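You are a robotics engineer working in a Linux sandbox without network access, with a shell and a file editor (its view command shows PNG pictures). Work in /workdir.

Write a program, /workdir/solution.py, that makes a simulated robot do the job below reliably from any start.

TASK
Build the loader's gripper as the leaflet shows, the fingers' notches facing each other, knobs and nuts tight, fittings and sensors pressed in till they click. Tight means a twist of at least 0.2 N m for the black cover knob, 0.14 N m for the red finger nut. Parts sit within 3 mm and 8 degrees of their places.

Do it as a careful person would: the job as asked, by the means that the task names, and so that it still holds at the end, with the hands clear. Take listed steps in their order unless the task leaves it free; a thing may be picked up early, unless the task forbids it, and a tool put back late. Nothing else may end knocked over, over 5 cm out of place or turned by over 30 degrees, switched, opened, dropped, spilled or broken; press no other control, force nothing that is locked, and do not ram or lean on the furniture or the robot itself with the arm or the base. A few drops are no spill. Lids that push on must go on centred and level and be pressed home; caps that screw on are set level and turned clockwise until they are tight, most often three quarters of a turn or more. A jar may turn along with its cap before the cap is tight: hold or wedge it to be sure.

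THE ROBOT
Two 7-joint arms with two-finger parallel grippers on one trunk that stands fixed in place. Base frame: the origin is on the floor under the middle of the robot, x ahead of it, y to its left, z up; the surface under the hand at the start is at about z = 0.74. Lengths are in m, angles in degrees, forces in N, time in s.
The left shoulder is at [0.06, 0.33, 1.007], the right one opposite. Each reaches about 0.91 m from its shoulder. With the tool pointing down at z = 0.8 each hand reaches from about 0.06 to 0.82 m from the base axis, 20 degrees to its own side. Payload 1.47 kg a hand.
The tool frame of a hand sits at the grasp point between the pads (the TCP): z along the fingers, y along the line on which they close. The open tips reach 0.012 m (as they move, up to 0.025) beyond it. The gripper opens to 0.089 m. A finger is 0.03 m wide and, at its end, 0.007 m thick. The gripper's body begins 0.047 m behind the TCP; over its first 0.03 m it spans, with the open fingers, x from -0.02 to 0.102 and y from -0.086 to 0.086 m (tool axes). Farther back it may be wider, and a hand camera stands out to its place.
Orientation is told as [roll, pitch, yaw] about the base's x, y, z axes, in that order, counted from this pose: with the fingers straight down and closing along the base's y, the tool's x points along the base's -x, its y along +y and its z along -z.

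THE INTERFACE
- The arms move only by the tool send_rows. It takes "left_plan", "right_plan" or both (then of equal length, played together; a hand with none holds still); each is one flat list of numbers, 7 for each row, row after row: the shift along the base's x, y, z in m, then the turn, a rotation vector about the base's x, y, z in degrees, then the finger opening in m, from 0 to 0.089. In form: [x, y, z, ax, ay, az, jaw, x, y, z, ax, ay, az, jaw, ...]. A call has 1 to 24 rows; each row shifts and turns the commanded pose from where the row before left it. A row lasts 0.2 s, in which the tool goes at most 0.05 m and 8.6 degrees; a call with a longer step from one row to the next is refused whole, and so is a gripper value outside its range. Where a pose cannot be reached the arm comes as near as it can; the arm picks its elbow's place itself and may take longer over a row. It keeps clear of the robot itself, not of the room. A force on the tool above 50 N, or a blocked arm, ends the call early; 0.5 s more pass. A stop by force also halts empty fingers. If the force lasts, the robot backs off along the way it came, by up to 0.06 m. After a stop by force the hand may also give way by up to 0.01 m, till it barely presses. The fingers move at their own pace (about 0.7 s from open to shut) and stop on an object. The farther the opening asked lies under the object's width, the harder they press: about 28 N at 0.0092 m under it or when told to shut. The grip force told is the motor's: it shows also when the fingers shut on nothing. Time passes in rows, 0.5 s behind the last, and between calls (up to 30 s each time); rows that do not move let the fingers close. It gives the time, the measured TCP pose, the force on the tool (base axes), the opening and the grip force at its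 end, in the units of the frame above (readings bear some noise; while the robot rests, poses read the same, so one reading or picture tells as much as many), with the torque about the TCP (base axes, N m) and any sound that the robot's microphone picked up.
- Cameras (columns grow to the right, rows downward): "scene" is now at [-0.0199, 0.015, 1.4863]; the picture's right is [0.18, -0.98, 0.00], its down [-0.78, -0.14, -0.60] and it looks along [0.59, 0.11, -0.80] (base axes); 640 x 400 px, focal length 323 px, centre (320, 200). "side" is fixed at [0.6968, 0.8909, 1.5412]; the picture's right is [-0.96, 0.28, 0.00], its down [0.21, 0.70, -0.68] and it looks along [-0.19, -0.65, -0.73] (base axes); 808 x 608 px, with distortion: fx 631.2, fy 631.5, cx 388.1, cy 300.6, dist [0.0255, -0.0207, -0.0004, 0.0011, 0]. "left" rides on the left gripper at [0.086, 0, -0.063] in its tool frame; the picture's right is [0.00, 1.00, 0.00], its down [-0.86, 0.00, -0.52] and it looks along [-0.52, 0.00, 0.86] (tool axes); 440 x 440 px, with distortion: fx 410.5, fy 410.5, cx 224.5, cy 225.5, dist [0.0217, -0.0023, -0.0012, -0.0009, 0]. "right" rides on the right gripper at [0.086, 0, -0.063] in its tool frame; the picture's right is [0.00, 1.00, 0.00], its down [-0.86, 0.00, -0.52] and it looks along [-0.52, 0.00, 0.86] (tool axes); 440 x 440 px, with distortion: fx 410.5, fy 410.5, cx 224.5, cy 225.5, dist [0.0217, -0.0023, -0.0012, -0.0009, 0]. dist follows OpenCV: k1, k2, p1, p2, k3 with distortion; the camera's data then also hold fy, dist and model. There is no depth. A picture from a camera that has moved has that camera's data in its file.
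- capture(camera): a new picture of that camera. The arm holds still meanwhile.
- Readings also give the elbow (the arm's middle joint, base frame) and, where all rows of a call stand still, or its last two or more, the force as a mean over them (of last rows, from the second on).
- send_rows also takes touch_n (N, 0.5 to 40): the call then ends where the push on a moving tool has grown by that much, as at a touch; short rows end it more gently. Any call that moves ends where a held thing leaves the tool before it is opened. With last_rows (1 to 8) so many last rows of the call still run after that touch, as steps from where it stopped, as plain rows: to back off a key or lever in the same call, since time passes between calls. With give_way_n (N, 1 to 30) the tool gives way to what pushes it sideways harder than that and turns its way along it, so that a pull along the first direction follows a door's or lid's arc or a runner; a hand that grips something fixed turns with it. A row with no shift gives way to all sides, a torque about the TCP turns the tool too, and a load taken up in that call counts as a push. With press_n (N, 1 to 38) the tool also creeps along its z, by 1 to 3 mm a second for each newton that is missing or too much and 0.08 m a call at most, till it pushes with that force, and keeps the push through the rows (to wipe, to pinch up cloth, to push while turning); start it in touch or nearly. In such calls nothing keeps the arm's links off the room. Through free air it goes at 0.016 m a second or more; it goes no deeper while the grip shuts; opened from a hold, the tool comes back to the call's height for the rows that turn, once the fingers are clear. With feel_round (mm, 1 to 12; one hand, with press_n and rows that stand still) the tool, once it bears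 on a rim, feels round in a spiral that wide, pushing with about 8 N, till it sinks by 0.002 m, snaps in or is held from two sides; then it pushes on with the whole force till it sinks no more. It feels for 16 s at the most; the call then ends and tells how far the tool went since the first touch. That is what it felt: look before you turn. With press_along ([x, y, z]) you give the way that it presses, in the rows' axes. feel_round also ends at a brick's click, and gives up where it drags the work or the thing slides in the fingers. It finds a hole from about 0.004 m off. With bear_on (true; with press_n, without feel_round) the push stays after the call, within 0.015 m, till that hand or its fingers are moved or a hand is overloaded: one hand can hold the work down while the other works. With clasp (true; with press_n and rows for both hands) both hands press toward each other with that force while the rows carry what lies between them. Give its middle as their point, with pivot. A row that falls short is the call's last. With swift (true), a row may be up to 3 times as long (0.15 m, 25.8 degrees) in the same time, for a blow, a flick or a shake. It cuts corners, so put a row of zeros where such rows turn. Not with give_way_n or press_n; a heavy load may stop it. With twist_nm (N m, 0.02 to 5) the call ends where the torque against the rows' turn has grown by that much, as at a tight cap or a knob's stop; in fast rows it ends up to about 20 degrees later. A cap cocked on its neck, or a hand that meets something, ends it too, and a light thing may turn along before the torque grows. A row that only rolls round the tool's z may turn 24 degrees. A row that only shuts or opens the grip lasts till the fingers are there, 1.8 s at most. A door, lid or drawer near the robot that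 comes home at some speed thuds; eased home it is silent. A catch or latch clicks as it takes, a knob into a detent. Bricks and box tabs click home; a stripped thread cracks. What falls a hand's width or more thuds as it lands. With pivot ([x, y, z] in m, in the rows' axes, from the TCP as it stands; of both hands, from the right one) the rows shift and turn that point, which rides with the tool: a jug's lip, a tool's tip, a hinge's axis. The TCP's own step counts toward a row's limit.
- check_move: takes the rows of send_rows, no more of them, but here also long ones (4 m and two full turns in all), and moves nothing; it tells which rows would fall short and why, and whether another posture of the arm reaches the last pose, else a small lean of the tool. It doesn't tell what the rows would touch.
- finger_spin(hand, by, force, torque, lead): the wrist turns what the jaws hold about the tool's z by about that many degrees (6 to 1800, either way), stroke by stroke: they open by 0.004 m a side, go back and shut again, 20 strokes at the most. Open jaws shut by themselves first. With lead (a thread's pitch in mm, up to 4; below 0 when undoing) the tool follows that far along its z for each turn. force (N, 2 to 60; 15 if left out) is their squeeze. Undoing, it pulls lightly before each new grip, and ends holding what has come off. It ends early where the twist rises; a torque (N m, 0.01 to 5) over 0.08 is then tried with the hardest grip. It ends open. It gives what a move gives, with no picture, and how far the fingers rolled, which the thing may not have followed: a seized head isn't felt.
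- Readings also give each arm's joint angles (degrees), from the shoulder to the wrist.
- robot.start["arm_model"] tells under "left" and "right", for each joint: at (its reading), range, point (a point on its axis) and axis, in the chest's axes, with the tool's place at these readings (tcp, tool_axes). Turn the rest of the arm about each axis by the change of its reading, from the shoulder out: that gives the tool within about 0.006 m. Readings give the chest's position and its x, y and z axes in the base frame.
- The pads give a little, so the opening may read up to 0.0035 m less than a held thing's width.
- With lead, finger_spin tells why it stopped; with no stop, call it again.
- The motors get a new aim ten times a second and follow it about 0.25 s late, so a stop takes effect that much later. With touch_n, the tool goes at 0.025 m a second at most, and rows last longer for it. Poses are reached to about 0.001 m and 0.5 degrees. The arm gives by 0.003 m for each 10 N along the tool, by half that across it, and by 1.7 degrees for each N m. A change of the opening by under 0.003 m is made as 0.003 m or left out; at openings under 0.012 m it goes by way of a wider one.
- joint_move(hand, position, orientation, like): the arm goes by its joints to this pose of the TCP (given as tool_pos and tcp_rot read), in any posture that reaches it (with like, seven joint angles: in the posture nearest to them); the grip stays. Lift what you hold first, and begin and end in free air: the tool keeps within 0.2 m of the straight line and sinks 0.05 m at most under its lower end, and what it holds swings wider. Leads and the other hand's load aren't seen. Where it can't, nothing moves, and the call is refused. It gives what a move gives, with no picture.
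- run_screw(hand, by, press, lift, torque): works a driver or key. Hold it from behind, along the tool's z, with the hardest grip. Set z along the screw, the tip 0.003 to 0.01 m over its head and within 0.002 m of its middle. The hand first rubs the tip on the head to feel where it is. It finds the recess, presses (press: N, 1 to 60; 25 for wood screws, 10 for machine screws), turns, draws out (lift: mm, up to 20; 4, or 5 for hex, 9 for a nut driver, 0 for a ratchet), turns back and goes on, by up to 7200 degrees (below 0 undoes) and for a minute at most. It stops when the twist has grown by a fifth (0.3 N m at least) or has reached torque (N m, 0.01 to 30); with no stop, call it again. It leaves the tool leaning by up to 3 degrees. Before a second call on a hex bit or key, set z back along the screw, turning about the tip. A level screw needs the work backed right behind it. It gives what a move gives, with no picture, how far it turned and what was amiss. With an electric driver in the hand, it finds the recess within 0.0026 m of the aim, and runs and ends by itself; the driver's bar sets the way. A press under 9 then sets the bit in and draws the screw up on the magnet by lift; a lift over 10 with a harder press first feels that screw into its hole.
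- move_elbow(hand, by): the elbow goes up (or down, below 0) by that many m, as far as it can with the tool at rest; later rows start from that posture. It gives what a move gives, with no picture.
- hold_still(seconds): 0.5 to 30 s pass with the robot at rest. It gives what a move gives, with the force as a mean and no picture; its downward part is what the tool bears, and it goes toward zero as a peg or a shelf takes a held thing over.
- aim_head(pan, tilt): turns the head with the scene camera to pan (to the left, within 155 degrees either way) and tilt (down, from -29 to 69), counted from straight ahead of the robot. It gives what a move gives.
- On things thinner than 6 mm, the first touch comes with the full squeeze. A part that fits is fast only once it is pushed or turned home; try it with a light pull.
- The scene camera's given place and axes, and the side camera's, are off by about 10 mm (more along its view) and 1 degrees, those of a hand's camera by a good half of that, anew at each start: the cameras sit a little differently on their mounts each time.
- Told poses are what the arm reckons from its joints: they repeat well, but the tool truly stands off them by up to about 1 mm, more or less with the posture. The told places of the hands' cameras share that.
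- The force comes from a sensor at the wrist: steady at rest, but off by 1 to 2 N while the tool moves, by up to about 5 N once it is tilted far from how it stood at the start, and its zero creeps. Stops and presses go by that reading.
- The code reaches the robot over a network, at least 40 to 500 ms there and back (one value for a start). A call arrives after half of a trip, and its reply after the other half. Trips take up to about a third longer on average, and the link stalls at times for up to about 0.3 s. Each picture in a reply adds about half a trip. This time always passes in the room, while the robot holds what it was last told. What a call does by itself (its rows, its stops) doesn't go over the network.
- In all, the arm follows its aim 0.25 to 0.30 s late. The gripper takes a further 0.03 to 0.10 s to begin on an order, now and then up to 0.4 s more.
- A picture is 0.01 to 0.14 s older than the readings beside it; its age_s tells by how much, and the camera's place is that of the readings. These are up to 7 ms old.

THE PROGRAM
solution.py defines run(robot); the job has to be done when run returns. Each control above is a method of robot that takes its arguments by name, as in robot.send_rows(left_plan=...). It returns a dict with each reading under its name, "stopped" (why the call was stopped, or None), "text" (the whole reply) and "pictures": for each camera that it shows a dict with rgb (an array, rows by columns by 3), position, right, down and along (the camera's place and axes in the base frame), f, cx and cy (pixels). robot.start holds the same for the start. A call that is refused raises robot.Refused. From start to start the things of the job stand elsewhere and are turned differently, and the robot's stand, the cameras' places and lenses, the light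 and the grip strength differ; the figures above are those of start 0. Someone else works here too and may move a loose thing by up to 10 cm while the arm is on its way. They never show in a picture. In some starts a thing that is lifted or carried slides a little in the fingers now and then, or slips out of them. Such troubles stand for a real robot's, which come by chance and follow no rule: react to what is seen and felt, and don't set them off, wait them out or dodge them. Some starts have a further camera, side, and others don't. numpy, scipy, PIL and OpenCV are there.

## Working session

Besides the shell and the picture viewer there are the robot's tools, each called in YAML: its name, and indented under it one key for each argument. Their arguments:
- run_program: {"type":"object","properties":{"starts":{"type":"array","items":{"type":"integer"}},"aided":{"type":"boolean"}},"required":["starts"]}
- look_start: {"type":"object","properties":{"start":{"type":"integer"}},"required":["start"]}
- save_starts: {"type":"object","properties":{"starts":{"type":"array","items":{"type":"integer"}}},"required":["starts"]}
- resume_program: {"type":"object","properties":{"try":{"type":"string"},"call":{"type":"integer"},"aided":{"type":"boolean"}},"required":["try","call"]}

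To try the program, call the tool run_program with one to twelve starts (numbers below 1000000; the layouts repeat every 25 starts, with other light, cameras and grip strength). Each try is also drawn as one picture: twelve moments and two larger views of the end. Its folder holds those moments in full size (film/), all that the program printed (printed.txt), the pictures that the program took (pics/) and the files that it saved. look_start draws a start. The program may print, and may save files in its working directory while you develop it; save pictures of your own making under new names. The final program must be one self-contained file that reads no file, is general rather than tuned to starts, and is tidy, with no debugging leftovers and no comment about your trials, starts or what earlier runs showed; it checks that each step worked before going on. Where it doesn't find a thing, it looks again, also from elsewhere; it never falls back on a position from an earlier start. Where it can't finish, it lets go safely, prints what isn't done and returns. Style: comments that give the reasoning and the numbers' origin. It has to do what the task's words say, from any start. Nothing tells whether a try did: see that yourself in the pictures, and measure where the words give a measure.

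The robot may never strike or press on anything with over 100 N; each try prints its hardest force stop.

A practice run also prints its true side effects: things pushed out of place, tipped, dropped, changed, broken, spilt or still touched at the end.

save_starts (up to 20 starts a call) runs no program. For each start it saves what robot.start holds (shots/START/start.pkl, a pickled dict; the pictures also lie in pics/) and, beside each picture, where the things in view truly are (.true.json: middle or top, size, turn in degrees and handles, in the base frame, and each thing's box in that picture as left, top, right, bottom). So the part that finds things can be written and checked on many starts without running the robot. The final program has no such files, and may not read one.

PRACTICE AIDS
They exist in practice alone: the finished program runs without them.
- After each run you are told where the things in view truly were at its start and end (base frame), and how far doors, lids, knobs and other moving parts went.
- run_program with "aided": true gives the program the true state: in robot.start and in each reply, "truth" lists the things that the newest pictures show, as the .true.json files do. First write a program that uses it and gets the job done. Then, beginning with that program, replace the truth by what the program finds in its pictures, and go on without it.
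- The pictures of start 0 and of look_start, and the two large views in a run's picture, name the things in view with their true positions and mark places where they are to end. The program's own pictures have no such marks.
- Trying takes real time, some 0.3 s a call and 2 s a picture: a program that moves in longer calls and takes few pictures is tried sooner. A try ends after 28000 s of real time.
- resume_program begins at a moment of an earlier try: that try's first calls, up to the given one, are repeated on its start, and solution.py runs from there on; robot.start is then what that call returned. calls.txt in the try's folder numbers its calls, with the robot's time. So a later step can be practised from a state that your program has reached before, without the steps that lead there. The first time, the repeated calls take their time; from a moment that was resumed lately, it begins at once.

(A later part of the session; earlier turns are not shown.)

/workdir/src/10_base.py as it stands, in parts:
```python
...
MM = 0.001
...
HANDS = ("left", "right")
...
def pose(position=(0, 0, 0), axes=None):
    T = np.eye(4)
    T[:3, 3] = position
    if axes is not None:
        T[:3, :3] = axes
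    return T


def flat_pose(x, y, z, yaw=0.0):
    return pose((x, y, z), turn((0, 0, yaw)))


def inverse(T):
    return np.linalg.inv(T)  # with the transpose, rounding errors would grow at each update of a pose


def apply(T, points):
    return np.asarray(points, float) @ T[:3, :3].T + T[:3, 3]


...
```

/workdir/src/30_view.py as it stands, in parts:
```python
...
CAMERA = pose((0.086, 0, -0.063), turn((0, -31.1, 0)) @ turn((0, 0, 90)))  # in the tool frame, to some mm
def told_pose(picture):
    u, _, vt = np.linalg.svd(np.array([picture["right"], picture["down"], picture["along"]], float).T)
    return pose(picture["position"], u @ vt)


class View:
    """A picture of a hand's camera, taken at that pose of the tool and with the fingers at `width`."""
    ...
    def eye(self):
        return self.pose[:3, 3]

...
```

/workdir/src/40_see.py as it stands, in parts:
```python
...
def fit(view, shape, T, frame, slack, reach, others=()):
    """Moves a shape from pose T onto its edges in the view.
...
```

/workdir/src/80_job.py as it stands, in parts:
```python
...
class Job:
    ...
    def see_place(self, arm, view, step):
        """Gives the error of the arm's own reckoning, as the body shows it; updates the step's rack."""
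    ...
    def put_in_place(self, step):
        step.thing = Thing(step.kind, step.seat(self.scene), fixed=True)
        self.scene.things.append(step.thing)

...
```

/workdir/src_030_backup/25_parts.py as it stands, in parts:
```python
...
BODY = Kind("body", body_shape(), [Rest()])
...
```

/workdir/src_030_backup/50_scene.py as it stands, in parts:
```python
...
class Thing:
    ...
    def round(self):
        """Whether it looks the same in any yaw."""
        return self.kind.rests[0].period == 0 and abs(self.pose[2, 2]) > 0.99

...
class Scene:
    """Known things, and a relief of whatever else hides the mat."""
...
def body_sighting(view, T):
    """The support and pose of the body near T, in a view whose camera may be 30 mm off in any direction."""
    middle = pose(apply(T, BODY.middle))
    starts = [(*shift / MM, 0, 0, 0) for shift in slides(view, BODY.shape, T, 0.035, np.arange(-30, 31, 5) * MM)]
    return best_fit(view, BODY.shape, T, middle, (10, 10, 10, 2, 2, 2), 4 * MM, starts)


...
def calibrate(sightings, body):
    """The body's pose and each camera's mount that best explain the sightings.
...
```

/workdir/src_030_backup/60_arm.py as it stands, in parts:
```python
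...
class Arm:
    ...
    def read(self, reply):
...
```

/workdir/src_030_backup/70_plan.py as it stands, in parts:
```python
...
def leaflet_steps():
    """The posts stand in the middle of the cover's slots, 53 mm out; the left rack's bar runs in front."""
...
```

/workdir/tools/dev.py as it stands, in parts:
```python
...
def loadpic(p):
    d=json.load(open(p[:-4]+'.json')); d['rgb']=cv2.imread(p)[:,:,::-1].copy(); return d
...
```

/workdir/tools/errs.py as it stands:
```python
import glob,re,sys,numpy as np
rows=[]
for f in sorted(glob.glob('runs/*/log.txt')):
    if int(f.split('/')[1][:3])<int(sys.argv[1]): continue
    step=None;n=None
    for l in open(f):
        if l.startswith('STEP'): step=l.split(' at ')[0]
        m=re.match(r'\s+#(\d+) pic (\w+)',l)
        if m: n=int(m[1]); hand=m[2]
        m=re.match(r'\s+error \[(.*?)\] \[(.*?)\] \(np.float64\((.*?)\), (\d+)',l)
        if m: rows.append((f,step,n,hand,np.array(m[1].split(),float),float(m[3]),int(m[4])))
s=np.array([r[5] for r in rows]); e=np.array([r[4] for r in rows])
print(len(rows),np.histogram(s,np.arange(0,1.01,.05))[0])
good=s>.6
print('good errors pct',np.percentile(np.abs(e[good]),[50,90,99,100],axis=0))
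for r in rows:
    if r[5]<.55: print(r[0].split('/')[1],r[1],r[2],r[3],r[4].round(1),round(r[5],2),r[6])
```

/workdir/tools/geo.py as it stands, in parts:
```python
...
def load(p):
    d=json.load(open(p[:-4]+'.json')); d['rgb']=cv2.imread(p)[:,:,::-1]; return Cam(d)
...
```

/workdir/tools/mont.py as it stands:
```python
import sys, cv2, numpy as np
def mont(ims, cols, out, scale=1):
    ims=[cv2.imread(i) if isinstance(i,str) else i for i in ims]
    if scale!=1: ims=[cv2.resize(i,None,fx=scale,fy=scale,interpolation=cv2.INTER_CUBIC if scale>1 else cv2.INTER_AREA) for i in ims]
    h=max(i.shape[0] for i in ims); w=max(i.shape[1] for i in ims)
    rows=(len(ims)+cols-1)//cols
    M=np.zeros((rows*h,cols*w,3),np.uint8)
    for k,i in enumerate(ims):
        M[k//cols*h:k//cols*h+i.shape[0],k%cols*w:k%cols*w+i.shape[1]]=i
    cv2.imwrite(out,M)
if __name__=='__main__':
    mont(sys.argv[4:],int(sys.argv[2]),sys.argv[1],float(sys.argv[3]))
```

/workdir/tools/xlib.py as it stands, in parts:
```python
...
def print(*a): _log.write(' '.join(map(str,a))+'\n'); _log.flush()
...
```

```bash
cd /workdir && python3 tools/errs.py 24 > /tmp/errs.txt; awk 'NR>5 && $NF>0' /tmp/errs.txt | grep -v "STEP 3 cover" | head -60; grep -c "STEP 3 cover" /tmp/errs.txt; grep -n -B12 -A12 "#144 pic" runs/025_start109/log.txt | cut -c1-170
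```

```text
 [2.3611   3.7543   1.7998  ]]
025_start101 STEP 7 right riser 458 right [-0.5  0.3  0.8] 0.54 206
025_start104 STEP 12 left fitting 861 right [0.7 0.4 0.2] 0.51 157
025_start106 STEP 13 right fitting 784 left [ 0.3 -1.   0.2] 0.49 199
027_start110 STEP 13 right fitting 2316 left [ 0.1 -1.1  0.5] 0.48 208
027_start113 STEP 13 right fitting 1289 left [ 0.3 -0.4  0.2] 0.51 196
029_start119 STEP 10 left nut 69 right [-0.  0.  0.] 0.0 2
029_start119 STEP 10 left nut 254 left [-0.4  0.   0. ] 0.48 2
030_start124 STEP 13 right fitting 1007 left [ 0.5 -0.6  0.1] 0.54 203
030_start130 STEP 12 left fitting 1181 right [0.6 1.  0.8] 0.51 164
030_start131 STEP 12 left fitting 1023 right [-0.3 -0.1  0.4] 0.48 204
030_start131 STEP 13 right fitting 1156 right [ 0.1 -0.6  0.9] 0.53 135
045_start173 STEP 12 left fitting 614 right [-2.1  2.  -0. ] 0.31 283
045_start173 STEP 14 left sensor 736 right [-2.3  2.7 -0.6] 0.31 261
045_start173 STEP 14 left sensor 744 right [-2.2  2.8 -0.8] 0.29 277
045_start173 STEP 14 left sensor 752 right [-2.3  3.  -0.8] 0.3 277
045_start173 STEP 14 left sensor 760 right [-2.2  2.6 -0.7] 0.3 274
045_start173 STEP 14 left sensor 768 right [-2.3  3.  -1. ] 0.32 277
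045_start173 STEP 14 left sensor 842 right [-2.5  2.7 -0.5] 0.31 265
045_start173 STEP 14 left sensor 850 right [-2.2  2.7 -0.7] 0.3 274
045_start173 STEP 14 left sensor 858 right [-2.2  2.6 -0.9] 0.28 277
045_start173 STEP 14 left sensor 866 right [-2.3  2.8 -0.9] 0.3 278
045_start173 STEP 14 left sensor 874 right [-2.2  2.7 -1.1] 0.3 277
045_start173 STEP 14 left sensor 882 right [-2.2  2.9 -0.8] 0.31 275
045_start173 STEP 15 right sensor 1052 right [-2.2 -0.9 -0.3] 0.39 236
72
258-    pregrasp cover 0.8757 [ 0.2659 -0.0836  0.    ] -0.05293
259-    #134 t=222.1 l 2  [713.5 358.7 785.5] [0.0, 0.2, 97.5] e [-0.2  0.5  0.1] F [ 0.1  0.1 -0.1] Mz -0.01 w 0.0703 [ -2  48  -1  77   1  55 -86]
260-    #135 t=224.2 l 7 {'touch_n': 5} [713.8 357.6 773.5] [0.0, 0.2, 97.5] e [-0.2  0.3  0.1] F [ 0.3  0.  -0.2] Mz 0 w 0.0703 [ -2  49  -1  77   1  54 -86]
261-    #136 t=225.8 l 1  [713.7 357.7 773.5] [-0.1, 0.2, 97.5] e [-0.3  0.4  0.1] F [ 0.4 -0.1 -0.1] Mz 0 w 0.0581 [ -2  49  -1  77   1  54 -86]
262-    #137 pic left
263-    load cover 0.9026 [-0.0393  0.0478 -0.461 ] [ 0.0076  0.0936 -0.0446]
264-    #138 t=227.3 l 1  [713.4 357.5 788.8] [0.0, 0.2, 97.5] e [-0.6  0.2 -0.3] F [ 0.5 -0.1 -1.5] Mz 0 w 0.0581 [ -2  48  -1  77   1  56 -86]
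265-    #139 t=228.6 l joints [  9.  46.  -1.  80.   1.  54. -77.] [698.3 233.7 789.2] [-0.1, 0.2, 94.5] e [-0.7 -2.8  0.1] F [ 0.2 -0.8 -1.4] Mz 0 w 0.0581 [  8  46   1 
266-    #140 t=229.7 l joints [ 12.  43.  -1.  80.   1.  57. -75.] [689.7 204.2 816.4] [0.1, 0.1, 94.2] e [-0.   2.8 -2.1] F [ 0.2  0.8 -2.2] Mz -0.01 w 0.0581 [ 10  43  
267-    #141 t=230.8 l joints [ 14.  42.  -1.  81.   1.  57. -73.] [682.5 178.  818.8] [0.0, 0.3, 93.4] e [ 0.1 -0.5  0.3] F [ 0.4 -0.2 -1.8] Mz 0 w 0.0581 [ 12  42   2  
268-    #142 t=232.6 l joints [ 18.  38.  -0.  81.   0.  61. -70.] [665.3 136.  861.3] [0.1, 0.2, 92.2] e [ 0.4  2.2 -0.7] F [ 0.2 -0.1 -1.8] Mz 0 w 0.0581 [ 17  38   1  
269-    #143 t=234.6 l joints [ 27.  36.   0.  84.   0.  60. -64.] [621.   52.6 863.5] [-0.2, 0.0, 89.7] e [ 1.3  2.1 -0.6] F [ 0.3 -0.3 -1.9] Mz -0.01 w 0.0581 [ 24  36 
270:    #144 pic left
271-    free cover 0.8862 0.8891 [ 0.0391  0.0038 -0.0433] [ 0.0037 -0.03   -0.009 ] 
272-    load cover 0.8862 [ 0.0342 -0.0022 -0.0524] [ 0.0013 -0.0063 -0.0045]
273-    error [ 0.1442 -0.1514  0.7579] [-0.0194  0.0472  0.0086] (np.float64(0.14182859997020897), 479)
274-    #145 t=236.9 l 1  [620.1  50.1 859.4] [-0.3, 0.0, 89.7] e [ 0.2 -0.3  0.6] F [ 0.3 -0.3 -1.7] Mz 0 w 0.0581 [ 24  36   3  84  -2  59 -62]
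275-    #146 t=239.2 l 7  [620.   50.5 827.3] [-0.3, 0.0, 89.7] e [0.1 0.1 0. ] F [ 0.1 -0.2 -1.8] Mz 0 w 0.0581 [ 26  38   1  86  -1  55 -63]
276-    #147 pic left
277-    free cover 0.9085 0.9159 [-0.008   0.0038  0.0079] [-0.0016 -0.014   0.0048] 
278-    load cover 0.9085 [ 0.0111  0.0078 -0.0329] [-0.0003 -0.0102  0.0014]
279-    #148 t=245.2 l 24 {'touch_n': 4} [619.7  50.7 809.2] [-0.3, 0.0, 89.7] e [0.  0.5 3.3] F [ 0.3 -0.3  0.1] Mz 0 w 0.0581 [ 26  40   1  87  -1  53 -63] stopped in r
280-    left 4 [-0.2673  0.1757 -0.    ] 1.441 [ 0.3 -0.3  0.1]
281-    #149 t=246.3 l 1  [619.7  50.6 809.3] [-0.3, 0.0, 89.7] e [ 0.  -0.1  0.1] F [ 0.3 -0.4  0.1] Mz 0 w 0.0655 [ 26  40   1  87  -1  53 -63]
282-    #150 t=247.9 l 4  [619.6  50.6 854. ] [-0.3, 0.0, 89.7] e [-0.1 -0.1 -0.2] F [ 0.1 -0.1 -0.4] Mz -0.01 w 0.0655 [ 25  36   2  85  -1  58 -63]
```

```bash
cd /workdir && sed -n 1,48p src/70_plan.py; sed -n 88,250p src/70_plan.py
```

```text
# --------------------------------------------------------------------------
# The leaflet's steps, and planning how to get a part from the mat to its place
# --------------------------------------------------------------------------

class Step:
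    """One part to mount: its place `at` (x, y, z in mm, yaw) on its parent, the body by default.

    mouth: how far over its place the part meets what guides it (mm).
    top: how far over its place the highest thing under it reaches.
    drop: how far over its place the fingers may let go of it.
    lean: how far the hand may lean while it holds the part there.
    twist: the twist (N m) that the task calls tight, for what is screwed on.
    """

    def __init__(self, name, kind, at, mouth, top=0.0, drop=0.0, lean=31, parent=None, twist=None, clicks=False):
        self.name, self.kind, self.parent, self.lean = name, kind, parent, lean
        self.local = flat_pose(*np.array(at[:3]) * MM, at[3])
        self.mouth, self.top, self.drop = mouth * MM, max(top, mouth) * MM, drop * MM
        self.twist, self.clicks = twist, clicks
        self.alike = np.eye(4)  # which of the poses that count as its place the part takes
        self.thing = None  # set once the part is in its place
        self.done = False

    def place(self, scene):
        return (self.parent.thing if self.parent else scene.body).pose @ self.local

    def seat(self, scene):
        return self.place(scene) @ self.alike

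    def accepts(self, scene, T, higher=0.0):
        """Whether a part at pose T sits in the place, or up to so much higher; if so, notes which way round."""
        place, middle = self.place(scene), self.kind.middle
        alike = min(self.kind.alike, key=lambda alike: apart(place @ alike, T)[1])
        seat = place @ alike
        shift = apply(T, middle) - apply(seat, middle)
        # The task allows 3 mm and 8 degrees. Round parts have a pose that counts every 15 degrees.
        near = np.linalg.norm(shift[:2]) < 2.5 * MM and shift[2] < 2.5 * MM + higher
        if near and T[:3, 2] @ seat[:3, 2] > np.cos(np.radians(6)) and apart(seat, T)[1] < 10:
            self.alike = alike
            return True
        return False


def leaflet_steps():
    """The posts stand in the middle of the cover's slots, 53 mm out; the left rack's bar runs in front."""
    sides = (("left", 1), ("right", -1))

PITCHES = (0, 10, -10, 20, -20, 30, -30, 40, 50, 60)  # past 60 the gripper's body meets the table, past -30 its camera
RELEASE = 6 * MM  # how much the fingers open to let go
HEADROOM = 0.05  # the hand comes and goes by a pose about this much higher


def pad_pose(grip, middle, axes, aside, depth):
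    """The tool pose that has a grip's middle between the pads, `aside` of their middle and `depth` from their tips."""
    return pose(middle - axes @ (aside, 0, tip_reach(grip.width) - depth), axes)


def grasps_of(scene, kind, T, heights, skews=(0,)):
    """The grasps for which there is room around a part that lies in its usual rest at pose T."""
    grip, grasps = kind.grip, []
    middle = apply(T, grip.middle)
    floor = max(scene.level + 1.5 * MM, middle[2] - grip.depth)  # of the pads' lowest corner
    for skew in skews:
        tools, depths = [], []
        for (x, y, z), flip, pitch in itertools.product(grip.lines @ T[:3, :3].T, (0, 180), PITCHES):
            if abs(z) < 0.2:
                lean = np.radians(abs(pitch))
                aside = min(10, 0.225 * abs(pitch)) * MM  # a leaning pad takes the part near its low corner
                depth = min(grip.depth, (middle[2] - floor - (15.5 * MM - aside) * np.sin(lean)) / np.cos(lean))
                axes = tool_axes(np.degrees(np.arctan2(-x, y)) + flip + skew, pitch)
                tools.append(pad_pose(grip, middle, axes, -np.sign(pitch) * aside, depth))
                depths.append(depth)
        tools, depths = np.array(tools), np.array(depths)
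        squared = flat_pose(*middle, skew) @ pose(-middle) @ T
        span = round(grip.width + 0.031 * np.sin(np.radians(abs(skew))), 4)
        # Where it is cramped, the fingers open less or stay higher.
        choices = [(min(span + spare, WIDE_OPEN), rise) for rise in (0, 3 * MM, 6 * MM) for spare in (12 * MM, 6 * MM)]
        costs = np.full((len(choices), len(tools)), np.inf)
        for row, (opening, rise) in enumerate(choices):
            todo = (costs.min(0) > 0.7 * row) & ((rise == 0) | (depths - rise >= grip.least))
            costs[row, todo] = 0.7 * row + heights.crowding(raised(tools[todo], rise), grip.width, opening)
        for tool, row, cost in zip(tools, costs.argmin(0), costs.min(0)):
            opening, rise = choices[row]
            if np.isfinite(cost):
                tool = raised(tool, rise)
                cost += scene.ill_fame(tool) + tilt_of(tool) / 15 + abs(skew) / 10
                grasps.append(Grasp(inverse(T) @ tool, inverse(squared) @ tool, grip.width, opening, cost))
    return grasps


def best_move(arms, kind, T, grasps, goals, heights, lean, drop=0.0, onward=0.0):
    """The cheapest Plan from pose T to one of the goals, each of which has an `onward` cost."""
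    best = Plan()
    if not grasps:
        return best
    takings = T @ np.array([grasp.taking for grasp in grasps])
    ends = np.array(goals)[None] @ np.array([grasp.local for grasp in grasps])[:, None]
    upright = tilt_of(ends) <= lean
    if not upright.any():
        return best
    # With round parts many pairs of grasp and goal end in the same tool pose.
    _, first, again = np.unique(np.round(ends[upright].reshape(-1, 16) + 1e-5, 3), axis=0,
                                return_index=True, return_inverse=True)
    distinct = ends[upright][first]
    room = 0.5 * heights.crowding(raised(distinct, drop), kind.grip.width, kind.grip.width + RELEASE)
    for arm in arms:
        put = room + tilt_of(distinct) / 10
        # More to spare here, as the hand has to make up for a part that slides in the fingers.
        put[np.isfinite(put)] += arm.kinematics.strain(distinct[np.isfinite(put)], HEADROOM, spare=12)
        costs = np.full(upright.shape, np.inf)
        costs[upright] = put[again.ravel()]
        useful = np.isfinite(costs).any(1)
        costs[useful] += arm.kinematics.strain(takings[useful], HEADROOM)[:, None]
        costs += np.array([grasp.cost for grasp in grasps])[:, None] + onward
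        i, j = np.unravel_index(costs.argmin(), costs.shape)
        if costs[i, j] < best.cost:
            best = Plan(costs[i, j], arm, grasps[i], goals[j])
    return best


HANDY = np.array([0.45, 0.0])  # around here both hands reach in any yaw
AWKWARD = 14  # a cost; turning a plug upright costs 7 at the least, and a grasp that has failed 8 more


def free_spot(scene, heights, kind):
    spots = HANDY + np.array(list(itertools.product(np.arange(-0.09, 0.13, 0.01), np.arange(-0.25, 0.25, 0.01))))
    room = np.minimum(heights.room(scene.level)[cells_of(spots)], kind.radius + 0.055)
    return spots[np.argmax(room - 0.1 * np.linalg.norm(spots - HANDY, axis=1))]


def plan_for(scene, arms, thing, step):
    """Straight to the place if one arm can do that; else to a spot from which one can."""
    kind, heights = thing.kind, scene.heights(without=thing)
    places = [step.place(scene) @ alike for alike in kind.alike]

    def direct(T):
        return best_move(arms, kind, T, grasps_of(scene, kind, T, heights), places, heights, step.lean, step.drop)

    straight = direct(thing.pose)
    straight.final = bool(straight)
    if straight.cost < AWKWARD:
        return straight
    spot, rest = free_spot(scene, heights, kind), kind.rests[-1]
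    period = rest.period or 30
    stops, onward = [], []
    for yaw in np.arange(0, period, 30):
        T = kind.lying(rest, *spot, scene.level, yaw)
        if heights.gaps(heights.loose, [T], kind.skin[::7])[0] > -MM:
            cost = direct(T).cost
            cost = cost if cost < AWKWARD else np.inf
            for spin in np.arange(0, 360, period):
                stops.append(kind.lying(rest, *spot, scene.level, yaw + spin))
                # Where the part lies now is known to be no use, whatever a few millimetres seem to change.
                onward.append(np.inf if np.less(apart(stops[-1], thing.pose), (0.025, 20)).all() else cost)
    for skews in ((0,), (-15, 15, -30, 30)) if stops else ():
        grasps = grasps_of(scene, kind, thing.pose, heights, skews)
        plan = best_move(arms, kind, thing.pose, grasps, stops, heights, 62, 3 * MM, np.array(onward))
        if plan:
            return plan
    return straight or plan_shove(scene, arms, thing) or plan_righting(scene, arms, thing)


def tumbled_grasps(scene, thing, grip, heights):
    """The grasps for which there is room around a part that lies any way up."""
    T, tools, costs = thing.pose, [], []
    for line in np.r_[grip.lines, -grip.lines]:
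        x, y, z = T[:3, :3] @ line
        roll = np.degrees(np.arcsin(np.clip(z, -1, 1)))
        square_on = turn((0, 0, np.degrees(np.arctan2(-x, y)))) @ turn((roll, 0, 0))
        alongs = (0,) if line[2] else (0, -3, 2)
        for pitch in PITCHES if abs(roll) < 42 else ():
            axes = square_on @ tool_axes(0, pitch)
            for along, aside, depth in itertools.product(alongs, (0, -5, 5, -10, 10), (5, 2)):  # mm
                tools.append(pad_pose(grip, apply(T, grip.middle + along * MM * UP), axes, aside * MM, depth * MM))
                costs.append(abs(roll) / 10 + abs(pitch) / 30 + abs(along) / 4 + abs(aside) / 10 + (5 - depth) / 2)
    tools, costs, grasps = np.reshape(tools, (-1, 4, 4)), np.array(costs), []
    for opening, dearer in ((grip.width + 12 * MM, 0), (grip.width + 6 * MM, 1)):
        crowding = heights.crowding(tools, grip.width, opening)
        hand = np.concatenate(hand_points(opening, opening))[::2]
        fits = np.isfinite(crowding)
        for rise in (0, 0.007, 0.015, 0.03):  # nor may the hand meet the part itself on its way down
            fits[fits] = ~thing.kind.shape.contains(apply_each(inverse(T) @ raised(tools[fits], rise), hand)).any(1)
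        grasps += [Grasp(inverse(T) @ tool, inverse(T) @ tool, grip.width, opening, cost + scene.ill_fame(tool))
                   for tool, cost in zip(tools[fits], (costs + crowding + dearer)[fits])]
        tools, costs = tools[~fits], costs[~fits]
    return grasps


def plan_righting(scene, arms, thing):
    """Lays a tumbled part on the open mat, turned toward its usual rest as far as the hand can pitch."""
    kind, heights = thing.kind, scene.heights(without=thing)
    plans = [righting_by(scene, arms, thing, grip, heights) for grip in (kind.grip, *kind.spare_grips)]
    for plan, grip in zip(plans[1:], kind.spare_grips):  # held far from its middle, a part tends to swing
        plan.cost += 2 + np.linalg.norm(grip.middle - kind.middle) / 0.015
    return min(plans, key=lambda plan: plan.cost)


def righting_by(scene, arms, thing, grip, heights):
    kind, grasps = thing.kind, tumbled_grasps(scene, thing, grip, heights)
    if not grasps:
        return Plan()
    holds = np.array([grasp.local for grasp in grasps])
    fingers, rest = hand_points(grip.width, grip.width + RELEASE)
    costs, lows = np.zeros((2, len(PITCHES), len(grasps)))
    for row, pitch in enumerate(PITCHES):
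        up = tool_axes(0, pitch)[2]
        ups = holds[:, :3, :3] @ up  # in the part's frame
        part_low = (kind.skin[::9] @ ups.T).min(0) - (holds[:, :3, 3] * ups).sum(1)
        lows[row] = np.minimum(part_low, min((fingers @ up).min() - 1 * MM, (rest @ up).min() - 5 * MM))
```

```bash
cd /workdir && cat > tools/slide_hist.py <<'E'
import sys
exec(open('/workdir/tools/dev.py').read())
d=sys.argv[1]; body=flat_pose(float(sys.argv[2]),float(sys.argv[3]),0.74,0)
files=sorted([p for p in glob.glob(d+'/pics/*.png') if ('_left' in p or '_right' in p) and '/000_' not in p],key=lambda p:int(os.path.basename(p).split('_')[0]))
for p in files:
    j=json.load(open(p[:-4]+'.json'))
    print(os.path.basename(p),np.round(np.array(j['position'])*1000),np.round(j['along'],2))
E
python3 tools/slide_hist.py runs/044_start176 0.62 -0.05 | awk '{split($1,a,"_"); if (a[1]>300) print}' | head -120
```

```text
309_left.png [692.  73. 962.] [-0.  0. -1.]
315_left.png [776.  54. 862.] [-0.51  0.11 -0.86]
342_right.png [441.  11. 963.] [-0.01  0.   -1.  ]
346_right.png [494.  75. 863.] [-0.32 -0.4  -0.86]
350_right.png [493.  76. 834.] [-0.32 -0.4  -0.86]
359_right.png [674. -80. 911.] [-0.32 -0.41 -0.86]
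362_right.png [673. -81. 901.] [-0.32 -0.41 -0.86]
423_right.png [668. -78. 932.] [-0.29 -0.43 -0.85]
434_left.png [498. -66. 960.] [ 0.  0. -1.]
438_left.png [ 563. -120.  860.] [-0.38  0.35 -0.86]
442_left.png [ 562. -121.  830.] [-0.38  0.35 -0.86]
450_left.png [620. -83. 944.] [ 0.01  0.52 -0.85]
453_left.png [620. -83. 915.] [ 0.01  0.52 -0.85]
459_left.png [620. -82. 930.] [ 0.02  0.51 -0.86]
472_right.png [777. -89. 959.] [-0. -0. -1.]
478_right.png [796. -34. 889.] [-0.07 -0.18 -0.98]
482_right.png [795. -35. 860.] [-0.07 -0.18 -0.98]
490_right.png [ 676. -104.  974.] [-0.2   0.01 -0.98]
493_right.png [ 676. -105.  945.] [-0.2   0.01 -0.98]
499_right.png [ 676. -104.  960.] [-0.2  -0.   -0.98]
502_right.png [ 767. -146.  974.] [-0.    0.01 -1.  ]
507_right.png [ 681. -177.  846.] [ 0.61  0.23 -0.76]
511_right.png [ 682. -179.  817.] [ 0.62  0.23 -0.75]
519_right.png [ 619. -101.  930.] [ 0.01  0.65 -0.76]
522_right.png [ 619. -103.  901.] [ 0.01  0.65 -0.76]
528_right.png [ 619. -104.  926.] [ 0.02  0.66 -0.75]
532_right.png [ 565. -327.  974.] [-0.  0. -1.]
536_right.png [ 639. -302.  859.] [-0.49 -0.17 -0.86]
540_right.png [ 638. -302.  830.] [-0.49 -0.17 -0.86]
548_right.png [622. -10. 944.] [-0.   -0.51 -0.86]
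551_right.png [621. -11. 914.] [-0.   -0.51 -0.86]
558_right.png [621. -11. 941.] [-0.   -0.51 -0.86]
563_right.png [ 442. -118.  958.] [ 0.  0. -1.]
567_right.png [517. -78. 862.] [-0.45 -0.26 -0.86]
571_right.png [517. -76. 832.] [-0.45 -0.26 -0.86]
577_right.png [667.  75. 946.] [-0.27 -0.44 -0.86]
580_right.png [666.  75. 927.] [-0.27 -0.44 -0.86]
630_right.png [600.  85. 915.] [ 0.13 -0.5  -0.86]
634_right.png [600.  90. 915.] [ 0.13 -0.5  -0.86]
639_right.png [599.  91. 914.] [ 0.12 -0.51 -0.85]
644_right.png [600. 101. 959.] [ 0.12 -0.51 -0.85]
648_right.png [660. -70. 991.] [-0.22  0.39 -0.9 ]
650_right.png [690.  44. 991.] [-0.38 -0.22 -0.9 ]
654_right.png [ 700. -118.  958.] [-0.  0. -1.]
659_right.png [782. -97. 863.] [-0.5  -0.13 -0.86]
663_right.png [782. -97. 833.] [-0.5  -0.13 -0.86]
668_right.png [682. -42. 946.] [-0.37 -0.36 -0.86]
671_right.png [682. -42. 927.] [-0.37 -0.36 -0.86]
722_right.png [630. -18. 915.] [-0.07 -0.52 -0.85]
726_right.png [630. -21. 914.] [-0.07 -0.52 -0.85]
728_right.png [630. -21. 960.] [-0.06 -0.52 -0.85]
741_left.png [ 542. -245.  960.] [ 0.  0. -1.]
745_left.png [ 523. -218.  903.] [ 0.29 -0.38 -0.88]
749_left.png [ 523. -217.  874.] [ 0.29 -0.38 -0.88]
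755_left.png [445. -25. 831.] [ 0.88  0.   -0.48]
758_left.png [445. -23. 821.] [ 0.88  0.   -0.48]
762_left.png [445. -23. 854.] [ 0.88  0.   -0.48]
776_left.png [ 571. -110.  906.] [ 0.    0.52 -0.86]
789_right.png [ 638. -309.  960.] [-0.    0.01 -1.  ]
793_right.png [ 685. -386.  861.] [-0.27  0.44 -0.86]
823_left.png [451.  -0. 960.] [-0.  0. -1.]
830_left.png [433.  31. 904.] [ 0.25 -0.41 -0.88]
834_left.png [434.  32. 874.] [ 0.24 -0.41 -0.88]
843_left.png [445. -76. 831.] [ 0.88 -0.   -0.48]
846_left.png [445. -75. 822.] [ 0.88 -0.   -0.48]
850_left.png [444. -75. 853.] [ 0.88 -0.   -0.48]
863_left.png [ 592. -159.  906.] [-0.13  0.5  -0.86]
878_right.png [ 447. -291.  965.] [ 0.  0. -1.]
882_right.png [ 441. -301.  906.] [ 0.19  0.27 -0.95]
886_right.png [ 441. -302.  877.] [ 0.19  0.27 -0.95]
895_right.png [445.  53. 815.] [ 0.93 -0.17 -0.32]
898_right.png [446.  52. 804.] [ 0.93 -0.17 -0.32]
903_right.png [445.  50. 814.] [ 0.93 -0.17 -0.33]
906_right.png [447.  52. 805.] [ 0.93 -0.17 -0.33]
911_right.png [445.  50. 815.] [ 0.93 -0.16 -0.33]
914_right.png [448.  51. 804.] [ 0.93 -0.16 -0.33]
920_right.png [448.  51. 815.] [ 0.93 -0.17 -0.33]
923_right.png [444.  52. 803.] [ 0.93 -0.17 -0.32]
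928_right.png [443.  50. 836.] [ 0.93 -0.16 -0.32]
942_right.png [646.  74. 918.] [-0.45 -0.26 -0.86]
951_left.png [ 371.  560. 1160.] [-0.  0. -1.]
955_left.png [ 700.  560. 1161.] [-0.  0. -1.]
957_left.png [ 701.  341. 1160.] [-0.01  0.   -1.  ]
959_left.png [ 701.  120. 1160.] [-0.    0.01 -1.  ]
963_left.png [ 371.  120. 1160.] [-0.  0. -1.]
965_left.png [ 372.  340. 1160.] [-0.    0.01 -1.  ]
969_right.png [ 371. -559. 1160.] [-0. -0. -1.]
974_right.png [ 700. -560. 1160.] [-0.  0. -1.]
976_right.png [ 701. -341. 1160.] [-0.  0. -1.]
978_right.png [ 701. -121. 1160.] [-0.  0. -1.]
982_right.png [ 372. -120. 1160.] [-0.  0. -1.]
984_right.png [ 371. -341. 1160.] [-0.  0. -1.]
992_left.png [ 492. -121.  964.] [-0.    0.01 -1.  ]
996_left.png [ 582. -148.  860.] [-0.49  0.17 -0.85]
1019_right.png [449.   0. 965.] [ 0.  0. -1.]
1026_right.png [432. -30. 904.] [ 0.25  0.42 -0.87]
1030_right.png [433. -31. 874.] [ 0.25  0.42 -0.87]
1039_right.png [ 446. -106.  837.] [ 0.86 -0.16 -0.49]
1042_right.png [ 446. -110.  827.] [ 0.86 -0.16 -0.49]
1046_right.png [ 445. -109.  857.] [ 0.86 -0.16 -0.48]
1056_right.png [ 653. -108.  918.] [-0.5  -0.13 -0.86]
```

```bash
cd /workdir && grep -h -E "centring" runs/0[2-4]*/log.txt | awk '{printf "%.1f ", $2}'; echo; grep -n -E "STEP|centring|rack 0" runs/042_start1114/log.txt | cut -c1-150 | sed -n 5,60p
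```

```text
-1.1 1.2 1.3 -1.7 1.6 -2.3 1.0 -1.0 -1.0 -1.3 1.8 -1.5 -2.0 1.1 3.9 -1.0 -1.6 -1.3 -1.9 -1.9 -1.6 -2.3 1.1 1.2 1.4 -1.8 3.2 -1.6 -1.3 -1.2 0.9 1.8 -1.2 -3.0 1.6 1.1 -2.3 1.4 -3.4 1.6 1.6 -1.4 -2.6 1.0 -1.1 -1.0 -4.0 -1.1 -1.2 -1.4 1.7 -1.4 1.3 1.1 -1.4 2.1 -2.2 -1.4 -1.9 -0.9 
174:    pregrasp rack 0.8081 [-0.0448  0.1053  0.    ] 0.02531
179:    load rack 0.7954 [-0.5264  0.1728 -0.1566] [0.0117 0.0159 0.0601]
185:    free rack 0.855 0.8642 [ 0.0256 -0.086  -0.0744] [0.0602 0.2492 0.0025] 
186:    load rack 0.855 [ 0.0232 -0.0525 -0.0364] [0.0118 0.0089 0.0054]
191:    free rack 0.8931 0.8947 [-0.0093  0.0214 -0.0013] [ 0.0161  0.119  -0.0537] 
192:    load rack 0.8931 [-0.0059  0.0124  0.0033] [ 0.0068  0.0019 -0.0191]
199:    sits left rack 0.9043 [-0.5578  0.3118  0.0954] [0.0035 0.0155 0.1858]
200:STEP 2 right rack at #90 call 89 real 302
212:    pregrasp rack 0.8737 [0.2217 0.1155 0.    ] 0.1836
217:    load rack 0.7805 [-0.2074 -0.5183 -0.0773] [-0.0029 -0.0022  0.0892]
227:    free rack 0.8478 0.8458 [ 0.0115 -0.0921  0.0192] [ 0.0304 -0.0319 -0.005 ] 
228:    load rack 0.8478 [ 0.0099 -0.0724  0.002 ] [ 0.009  -0.0054 -0.0047]
233:    free rack 0.7942 0.812 [ 0.46    0.1218 -0.6027] [ 0.0061 -0.5336 -0.0365] 
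234:    load rack 0.7942 [ 0.0234  0.0738 -0.0082] [ 0.0019 -0.0025 -0.0094]
241:    sits right rack 0.8903 [0.4014 0.3172 0.0139] [-0.2865  0.0344 -0.1419]
242:STEP 3 cover at #119 call 118 real 343
285:STEP 4 left knob at #147 call 146 real 389
384:STEP 5 right knob at #232 call 231 real 564
479:STEP 6 left riser at #313 call 312 real 725
514:    rack 0.8177 [0.0755 0.0393 0.    ] at [-0.4237  0.5616  0.    ]
528:    rack 0.8504 [-0.3446  0.207   0.    ] at [-0.3066  0.1019 -0.    ]
530:STEP 7 right riser at #348 call 347 real 775
559:    rack 0.8863 [-0.0027 -0.0003  0.    ] at [0.2907 0.2937 0.    ]
573:    rack 0.8941 [ 0.1116 -0.1171  0.    ] at [0.2672 0.5349 0.    ]
575:STEP 8 left notched finger at #376 call 375 real 816
616:    rack 0.8779 [ 0.0647 -0.0286  0.    ] at [-0.0966 -0.2818 -0.    ]
628:    rack 0.7968 [ 0.1101 -0.0565 -0.    ] at [ 0.8339 -0.1322 -0.    ]
630:STEP 9 right notched finger at #414 call 413 real 872
667:    rack 0.8817 [ 0.0384 -0.0396  0.    ] at [0.2743 0.448  0.    ]
679:    rack 0.8586 [-0.0725 -0.0923  0.    ] at [-0.0598  0.2155  0.    ]
681:STEP 10 left nut at #447 call 446 real 919
712:    rack 0.8597 [-0.3452  0.0543  0.    ] at [ 0.199  -0.0893 -0.    ]
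771:    rack 0.7335 [0.0297 0.186  0.    ] at [ 1.2532 -0.1645 -0.    ]
772:    centring 1.253
778:    rack 0.7312 [ 0.0001 -0.0192 -0.    ] at [ 0.6338 -0.191  -0.    ]
782:    rack 0.8002 [-0.108   0.1281 -0.    ] at [ 0.8696 -0.0756 -0.    ]
784:STEP 11 right nut at #526 call 525 real 1089
811:    rack 0.859 [ 0.14   -0.2131  0.    ] at [ 0.1841  0.6042 -0.    ]
866:    rack 0.7378 [ 0.2187 -0.1732  0.    ] at [ 1.0836 -0.4819 -0.    ]
867:    centring 1.084
873:    rack 0.7214 [0.2425 0.1201 0.    ] at [ 0.7329 -0.384  -0.    ]
877:    rack 0.7821 [-0.1349 -0.0551  0.    ] at [ 0.6449 -0.5829 -0.    ]
879:STEP 12 left fitting at #600 call 599 real 1251
943:STEP 13 right fitting at #647 call 646 real 1311
1053:STEP 14 left sensor at #736 call 735 real 1425
1118:STEP 15 right sensor at #784 call 783 real 1486
```

```bash
cd /workdir && python3 - <<'E'
import cv2,numpy as np
d='runs/044_start176/pics/'
ns=[577,580,630,634,639,644,648,650,668]
ims=[cv2.imread(d+f'{n}_right.png') for n in ns]
for n,i in zip(ns,ims): cv2.putText(i,str(n),(4,16),0,.6,(0,255,255),1)
cv2.imwrite('v/a.png',np.vstack([np.hstack(ims[i:i+3]) for i in (0,3,6)]))
E
sed -n 575,652p runs/044_start176/calls.txt | tr '\n' ';'
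```

```text
575 1094.9 s send_rows;576 1096.2 s send_rows;577 1096.6 s capture;578 1098.8 s send_rows;579 1100.9 s send_rows;580 1102.2 s send_rows;581 1102.5 s capture;582 1104.6 s send_rows;583 1106.7 s send_rows;584 1108.4 s send_rows;585 1108.8 s capture;586 1110.9 s send_rows;587 1113.0 s send_rows;588 1114.9 s send_rows;589 1116.6 s send_rows;590 1117.0 s capture;591 1119.7 s send_rows;592 1123.7 s joint_move;593 1125.1 s joint_move;594 1125.4 s capture;595 1129.6 s joint_move;596 1129.9 s capture;597 1133.1 s joint_move;598 1134.4 s joint_move;599 1136.0 s joint_move;600 1136.4 s capture;601 1138.1 s send_rows;602 1139.6 s send_rows;603 1141.1 s joint_move;604 1142.9 s joint_move;605 1143.2 s capture;606 1144.8 s send_rows;607 1147.1 s send_rows;608 1148.4 s send_rows;609 1148.8 s capture;610 1150.5 s send_rows;611 1151.9 s joint_move;612 1153.2 s joint_move;613 1154.6 s joint_move;614 1155.0 s capture;615 1157.2 s send_rows;616 1158.3 s send_rows;617 1158.7 s capture;618 1162.3 s send_rows;619 1169.0 s send_rows;620 1170.4 s send_rows;621 1171.5 s send_rows;622 1175.2 s send_rows;623 1176.5 s send_rows;624 1182.6 s send_rows;625 1183.9 s send_rows;626 1185.0 s send_rows;627 1188.4 s send_rows;628 1189.7 s send_rows;629 1195.4 s send_rows;630 1197.5 s send_rows;631 1198.7 s send_rows;632 1202.0 s send_rows;633 1203.3 s send_rows;634 1208.7 s send_rows;635 1210.0 s send_rows;636 1211.1 s send_rows;637 1214.4 s send_rows;638 1215.8 s send_rows;639 1220.7 s send_rows;640 1222.0 s send_rows;641 1223.1 s send_rows;642 1226.4 s send_rows;643 1227.8 s send_rows;644 1233.9 s send_rows;645 1236.1 s send_rows;646 1237.2 s send_rows;647 1240.5 s send_rows;648 1241.8 s send_rows;649 1248.6 s send_rows;650 1250.7 s send_rows;651 1251.8 s send_rows;652 1255.1 s send_rows;
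```

View /workdir/v/a.png

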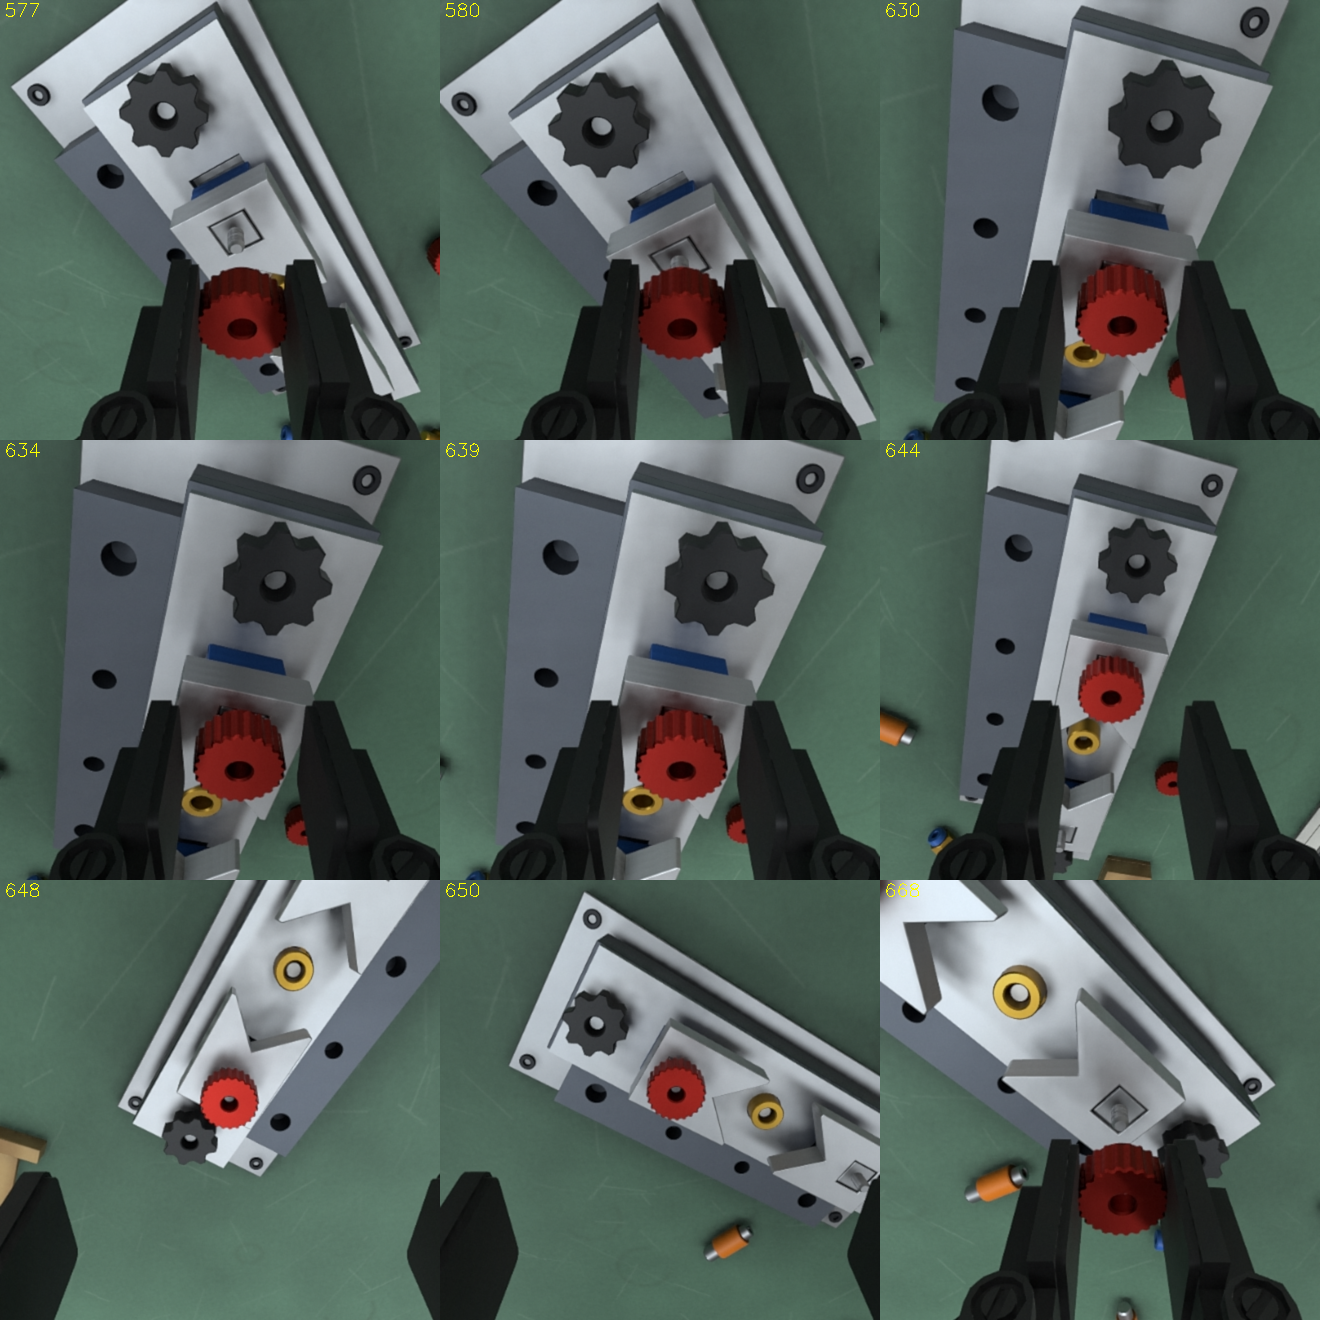

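```bash
cd /workdir && sed -n 1,58p src/30_view.py && sed -n 30,167p src/25_parts.py | grep -n -E "RACK|RISER|FINGER|NUT|COVER" | head -30
```

```text
# --------------------------------------------------------------------------
# Pictures, and fitting the edges of a shape to them
# --------------------------------------------------------------------------

FAINT = 7.0  # in tone per pixel: grain gives slopes of about 2, a faint edge 6, a plain one over 20
CAMERA = pose((0.086, 0, -0.063), turn((0, -31.1, 0)) @ turn((0, 0, 90)))  # in the tool frame, to some mm


def told_pose(picture):
    u, _, vt = np.linalg.svd(np.array([picture["right"], picture["down"], picture["along"]], float).T)
    return pose(picture["position"], u @ vt)


class View:
    """A picture of a hand's camera, taken at that pose of the tool and with the fingers at `width`."""

    def __init__(self, picture, mount, tool, width):
        self.told, self.tool, self.width = told_pose(picture), tool, width
        self.focal = np.array([picture["f"], picture.get("fy", picture["f"])])
        self.centre = np.array([picture["cx"], picture["cy"]])
        self.dist = np.array(picture.get("dist", np.zeros(5)), float)
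        self.rgb = np.ascontiguousarray(picture["rgb"])
        # The square root evens out contrast between dark and bright parts.
        self.tone = cv2.GaussianBlur(np.sqrt(self.rgb.astype(np.float32) * 255), (0, 0), 0.6)
        self.remount(mount)

    def remount(self, mount):
        """`mount` corrects the camera's told pose."""
        self.pose = self.told @ mount
        fingers = np.zeros(self.rgb.shape[:2], np.uint8)
        for box in finger_boxes(self.width):
            pixels = self.project(apply(self.tool, box_corners(box)))
            cv2.fillConvexPoly(fingers, cv2.convexHull(np.round(pixels).astype(np.int32)), 1)
        self.blocked = grown(fingers, 2)  # the pixels behind the hand's own fingers

    @property
    def eye(self):
        return self.pose[:3, 3]

    def masks(self):
        return colour_masks(self.rgb)

    def colour_blind(self):
        """The same view, in which whatever is not mat passes for any colour."""
        twin, mat = copy.copy(self), self.masks["mat"]
        twin.masks = {name: mat if name == "mat" else ~mat for name in self.masks}
        return twin

    def contrast(self):
        """For each of eight directions, how plainly (up to 1) an edge that faces that way shows."""
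        dy, dx = np.gradient(self.tone, axis=(0, 1))
        slopes = np.array([((dx * c + dy * s) ** 2).sum(2) for c, s in polar(1.0, np.arange(8) * 22.5)], np.float32)
        plain = (slopes - np.roll(slopes, 4, 0)) / (slopes + np.roll(slopes, 4, 0) + FAINT ** 2) * ~self.blocked
        return np.array([cv2.GaussianBlur(layer, (0, 0), 1.0) for layer in plain])
87:FINGER_OUTLINE = np.array([(13.7, 19.76), (-38.6, 19.76), (-38.6, 19), (-19.75, 0),
102:RACK = Kind(
106:COVER = Kind(
116:RISER = Kind(
119:FINGER = Kind(
120:    "notched finger", Shape(1.0).prism(FINGER_OUTLINE, 0, 14, "tb").prism(square(15.07), -1, 14.01, hole=True),
123:NUT = Kind(
138:LOOSE_KINDS = (PINION, RACK, COVER, KNOB, RISER, FINGER, NUT, SENSOR, FITTING)
```

```bash
cd /workdir && cat > tools/centre_test.py <<'E'
exec(open('/workdir/tools/dev.py').read())
d='runs/044_start176/pics/'
def view(n,w,mount):
    p=loadpic(d+f'{n}_right.png'); told=told_pose(p); v=View(p,mount,told@inverse(CAMERA),w); v.number=n; return v
body=flat_pose(.62,-.05,.74,0)
def log_fit(*a): pass
# mount from body sightings
files=sorted([int(os.path.basename(p).split('_')[0]) for p in glob.glob(d+'*_right.png')])
sight=[]
for n in files[7:10]:
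    v=view(n,.089,np.eye(4)); s,T=body_sighting(v,body); T=fit(v,BODY.shape,T,pose(apply(body,BODY.middle)),(10,10,10,3,3,3),2*MM); print(n,s)
    sight+= [(h,v.told,inverse(v.pose)@T) for h in HANDS]
body,mounts=calibrate(sight,body); mount=mounts['right']
job=Job.__new__(Job); job.steps=leaflet_steps(); job.scene=Scene(body)
for s in job.steps[:11]: job.put_in_place(s)
class A: load=None
step=job.steps[10]
for n,w in ((630,.031),(634,.031),(639,.031),(644,.031),(648,.089),(650,.089)):
    print(n); job.see_place(A,view(n,w,mount),step)
    place=step.parent.place(job.scene); print('   off',(step.parent.thing.pose-place)[:3,3]@place[:3,0]*1000)
E
timeout 300 python3 tools/centre_test.py
```

```text
Traceback (most recent call last):
  File "/workdir/tools/centre_test.py", line 11, in <module>
    v=view(n,.089,np.eye(4)); s,T=body_sighting(v,body); T=fit(v,BODY.shape,T,pose(apply(body,BODY.middle)),(10,10,10,3,3,3),2*MM); print(n,s)
  File "/workdir/tools/centre_test.py", line 4, in view
    p=loadpic(d+f'{n}_right.png'); told=told_pose(p); v=View(p,mount,told@inverse(CAMERA),w); v.number=n; return v
  File "<string>", line 7, in loadpic
FileNotFoundError: [Errno 2] No such file or directory: 'runs/044_start176/pics/37_right.json'
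```

```bash
cd /workdir && ls runs/044_start176/pics | grep png | sort -n | head -24 | tr '\n' ' '; sed -i "s/f'{n}_right.png'/f'{n:03d}_right.png'/" tools/centre_test.py && timeout 300 python3 tools/centre_test.py
```

```text
000_left.png 000_right.png 000_scene.png 000_side.png 004_left.png 007_left.png 010_left.png 012_left.png 015_left.png 017_left.png 020_right.png 023_right.png 026_right.png 029_right.png 031_right.png 034_right.png 037_right.png 039_right.png 042_right.png 046_left.png 048_left.png 051_left.png 066_right.png 073_right.png 37 0.8426915077270493
39 0.7928877287399418
42 0.7874067775993355
calibration [ 0.2301 -0.5895 -0.0196 -0.8286 -4.1863  7.1304  2.38   -0.5604 -0.4578  0.3975 -4.1863  7.1304  2.38   -0.5604 -0.4578  0.3975] rms [0.2876 0.2876 0.4077 0.4077 0.4253 0.4253]
630
    error [-0.6825 -1.0334 -0.1668] [ 0.0831  0.0066 -0.0089] (np.float64(0.7430965990136528), 323)
    rack 0.6823 [0.1205 0.1027 0.    ] at [-0.6    -0.0058  0.    ]
   off -0.6000067198186508
634
    error [-0.6316 -0.8434  0.0203] [0.0922 0.0061 0.0192] (np.float64(0.7409484381506831), 328)
    rack 0.6909 [0.2279 0.1456 0.    ] at [ 2.9278  0.2124 -0.    ]
   off 2.927785020391602
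639
    error [-0.9829 -0.758   0.0348] [0.0886 0.0179 0.0196] (np.float64(0.7503281213623506), 326)
    rack 0.6912 [-0.0458  0.2672  0.    ] at [3.0523 0.155  0.    ]
   off 3.0522776445522855
644
    error [-0.6604 -0.2311 -0.0127] [0.0652 0.0237 0.062 ] (np.float64(0.7412710236699848), 470)
    rack 0.7335 [-0.0661  0.04    0.    ] at [ 3.0817  0.1177 -0.    ]
   off 3.081700943405635
648
    error [-1.1697 -0.0329  0.3433] [0.0196 0.0596 0.0449] (np.float64(0.8717842075098412), 363)
    rack 0.7813 [-0.0183 -0.0992  0.    ] at [ 3.5067 -0.8538 -0.    ]
   off 3.5066859497121765
650
    error [-0.7494 -0.2543 -0.0451] [-0.0125  0.0043  0.0538] (np.float64(0.7554320809426404), 596)
    rack 0.7684 [-0.2979  0.0772  0.    ] at [ 3.0902 -0.0632 -0.    ]
   off 3.0901731266001606
```

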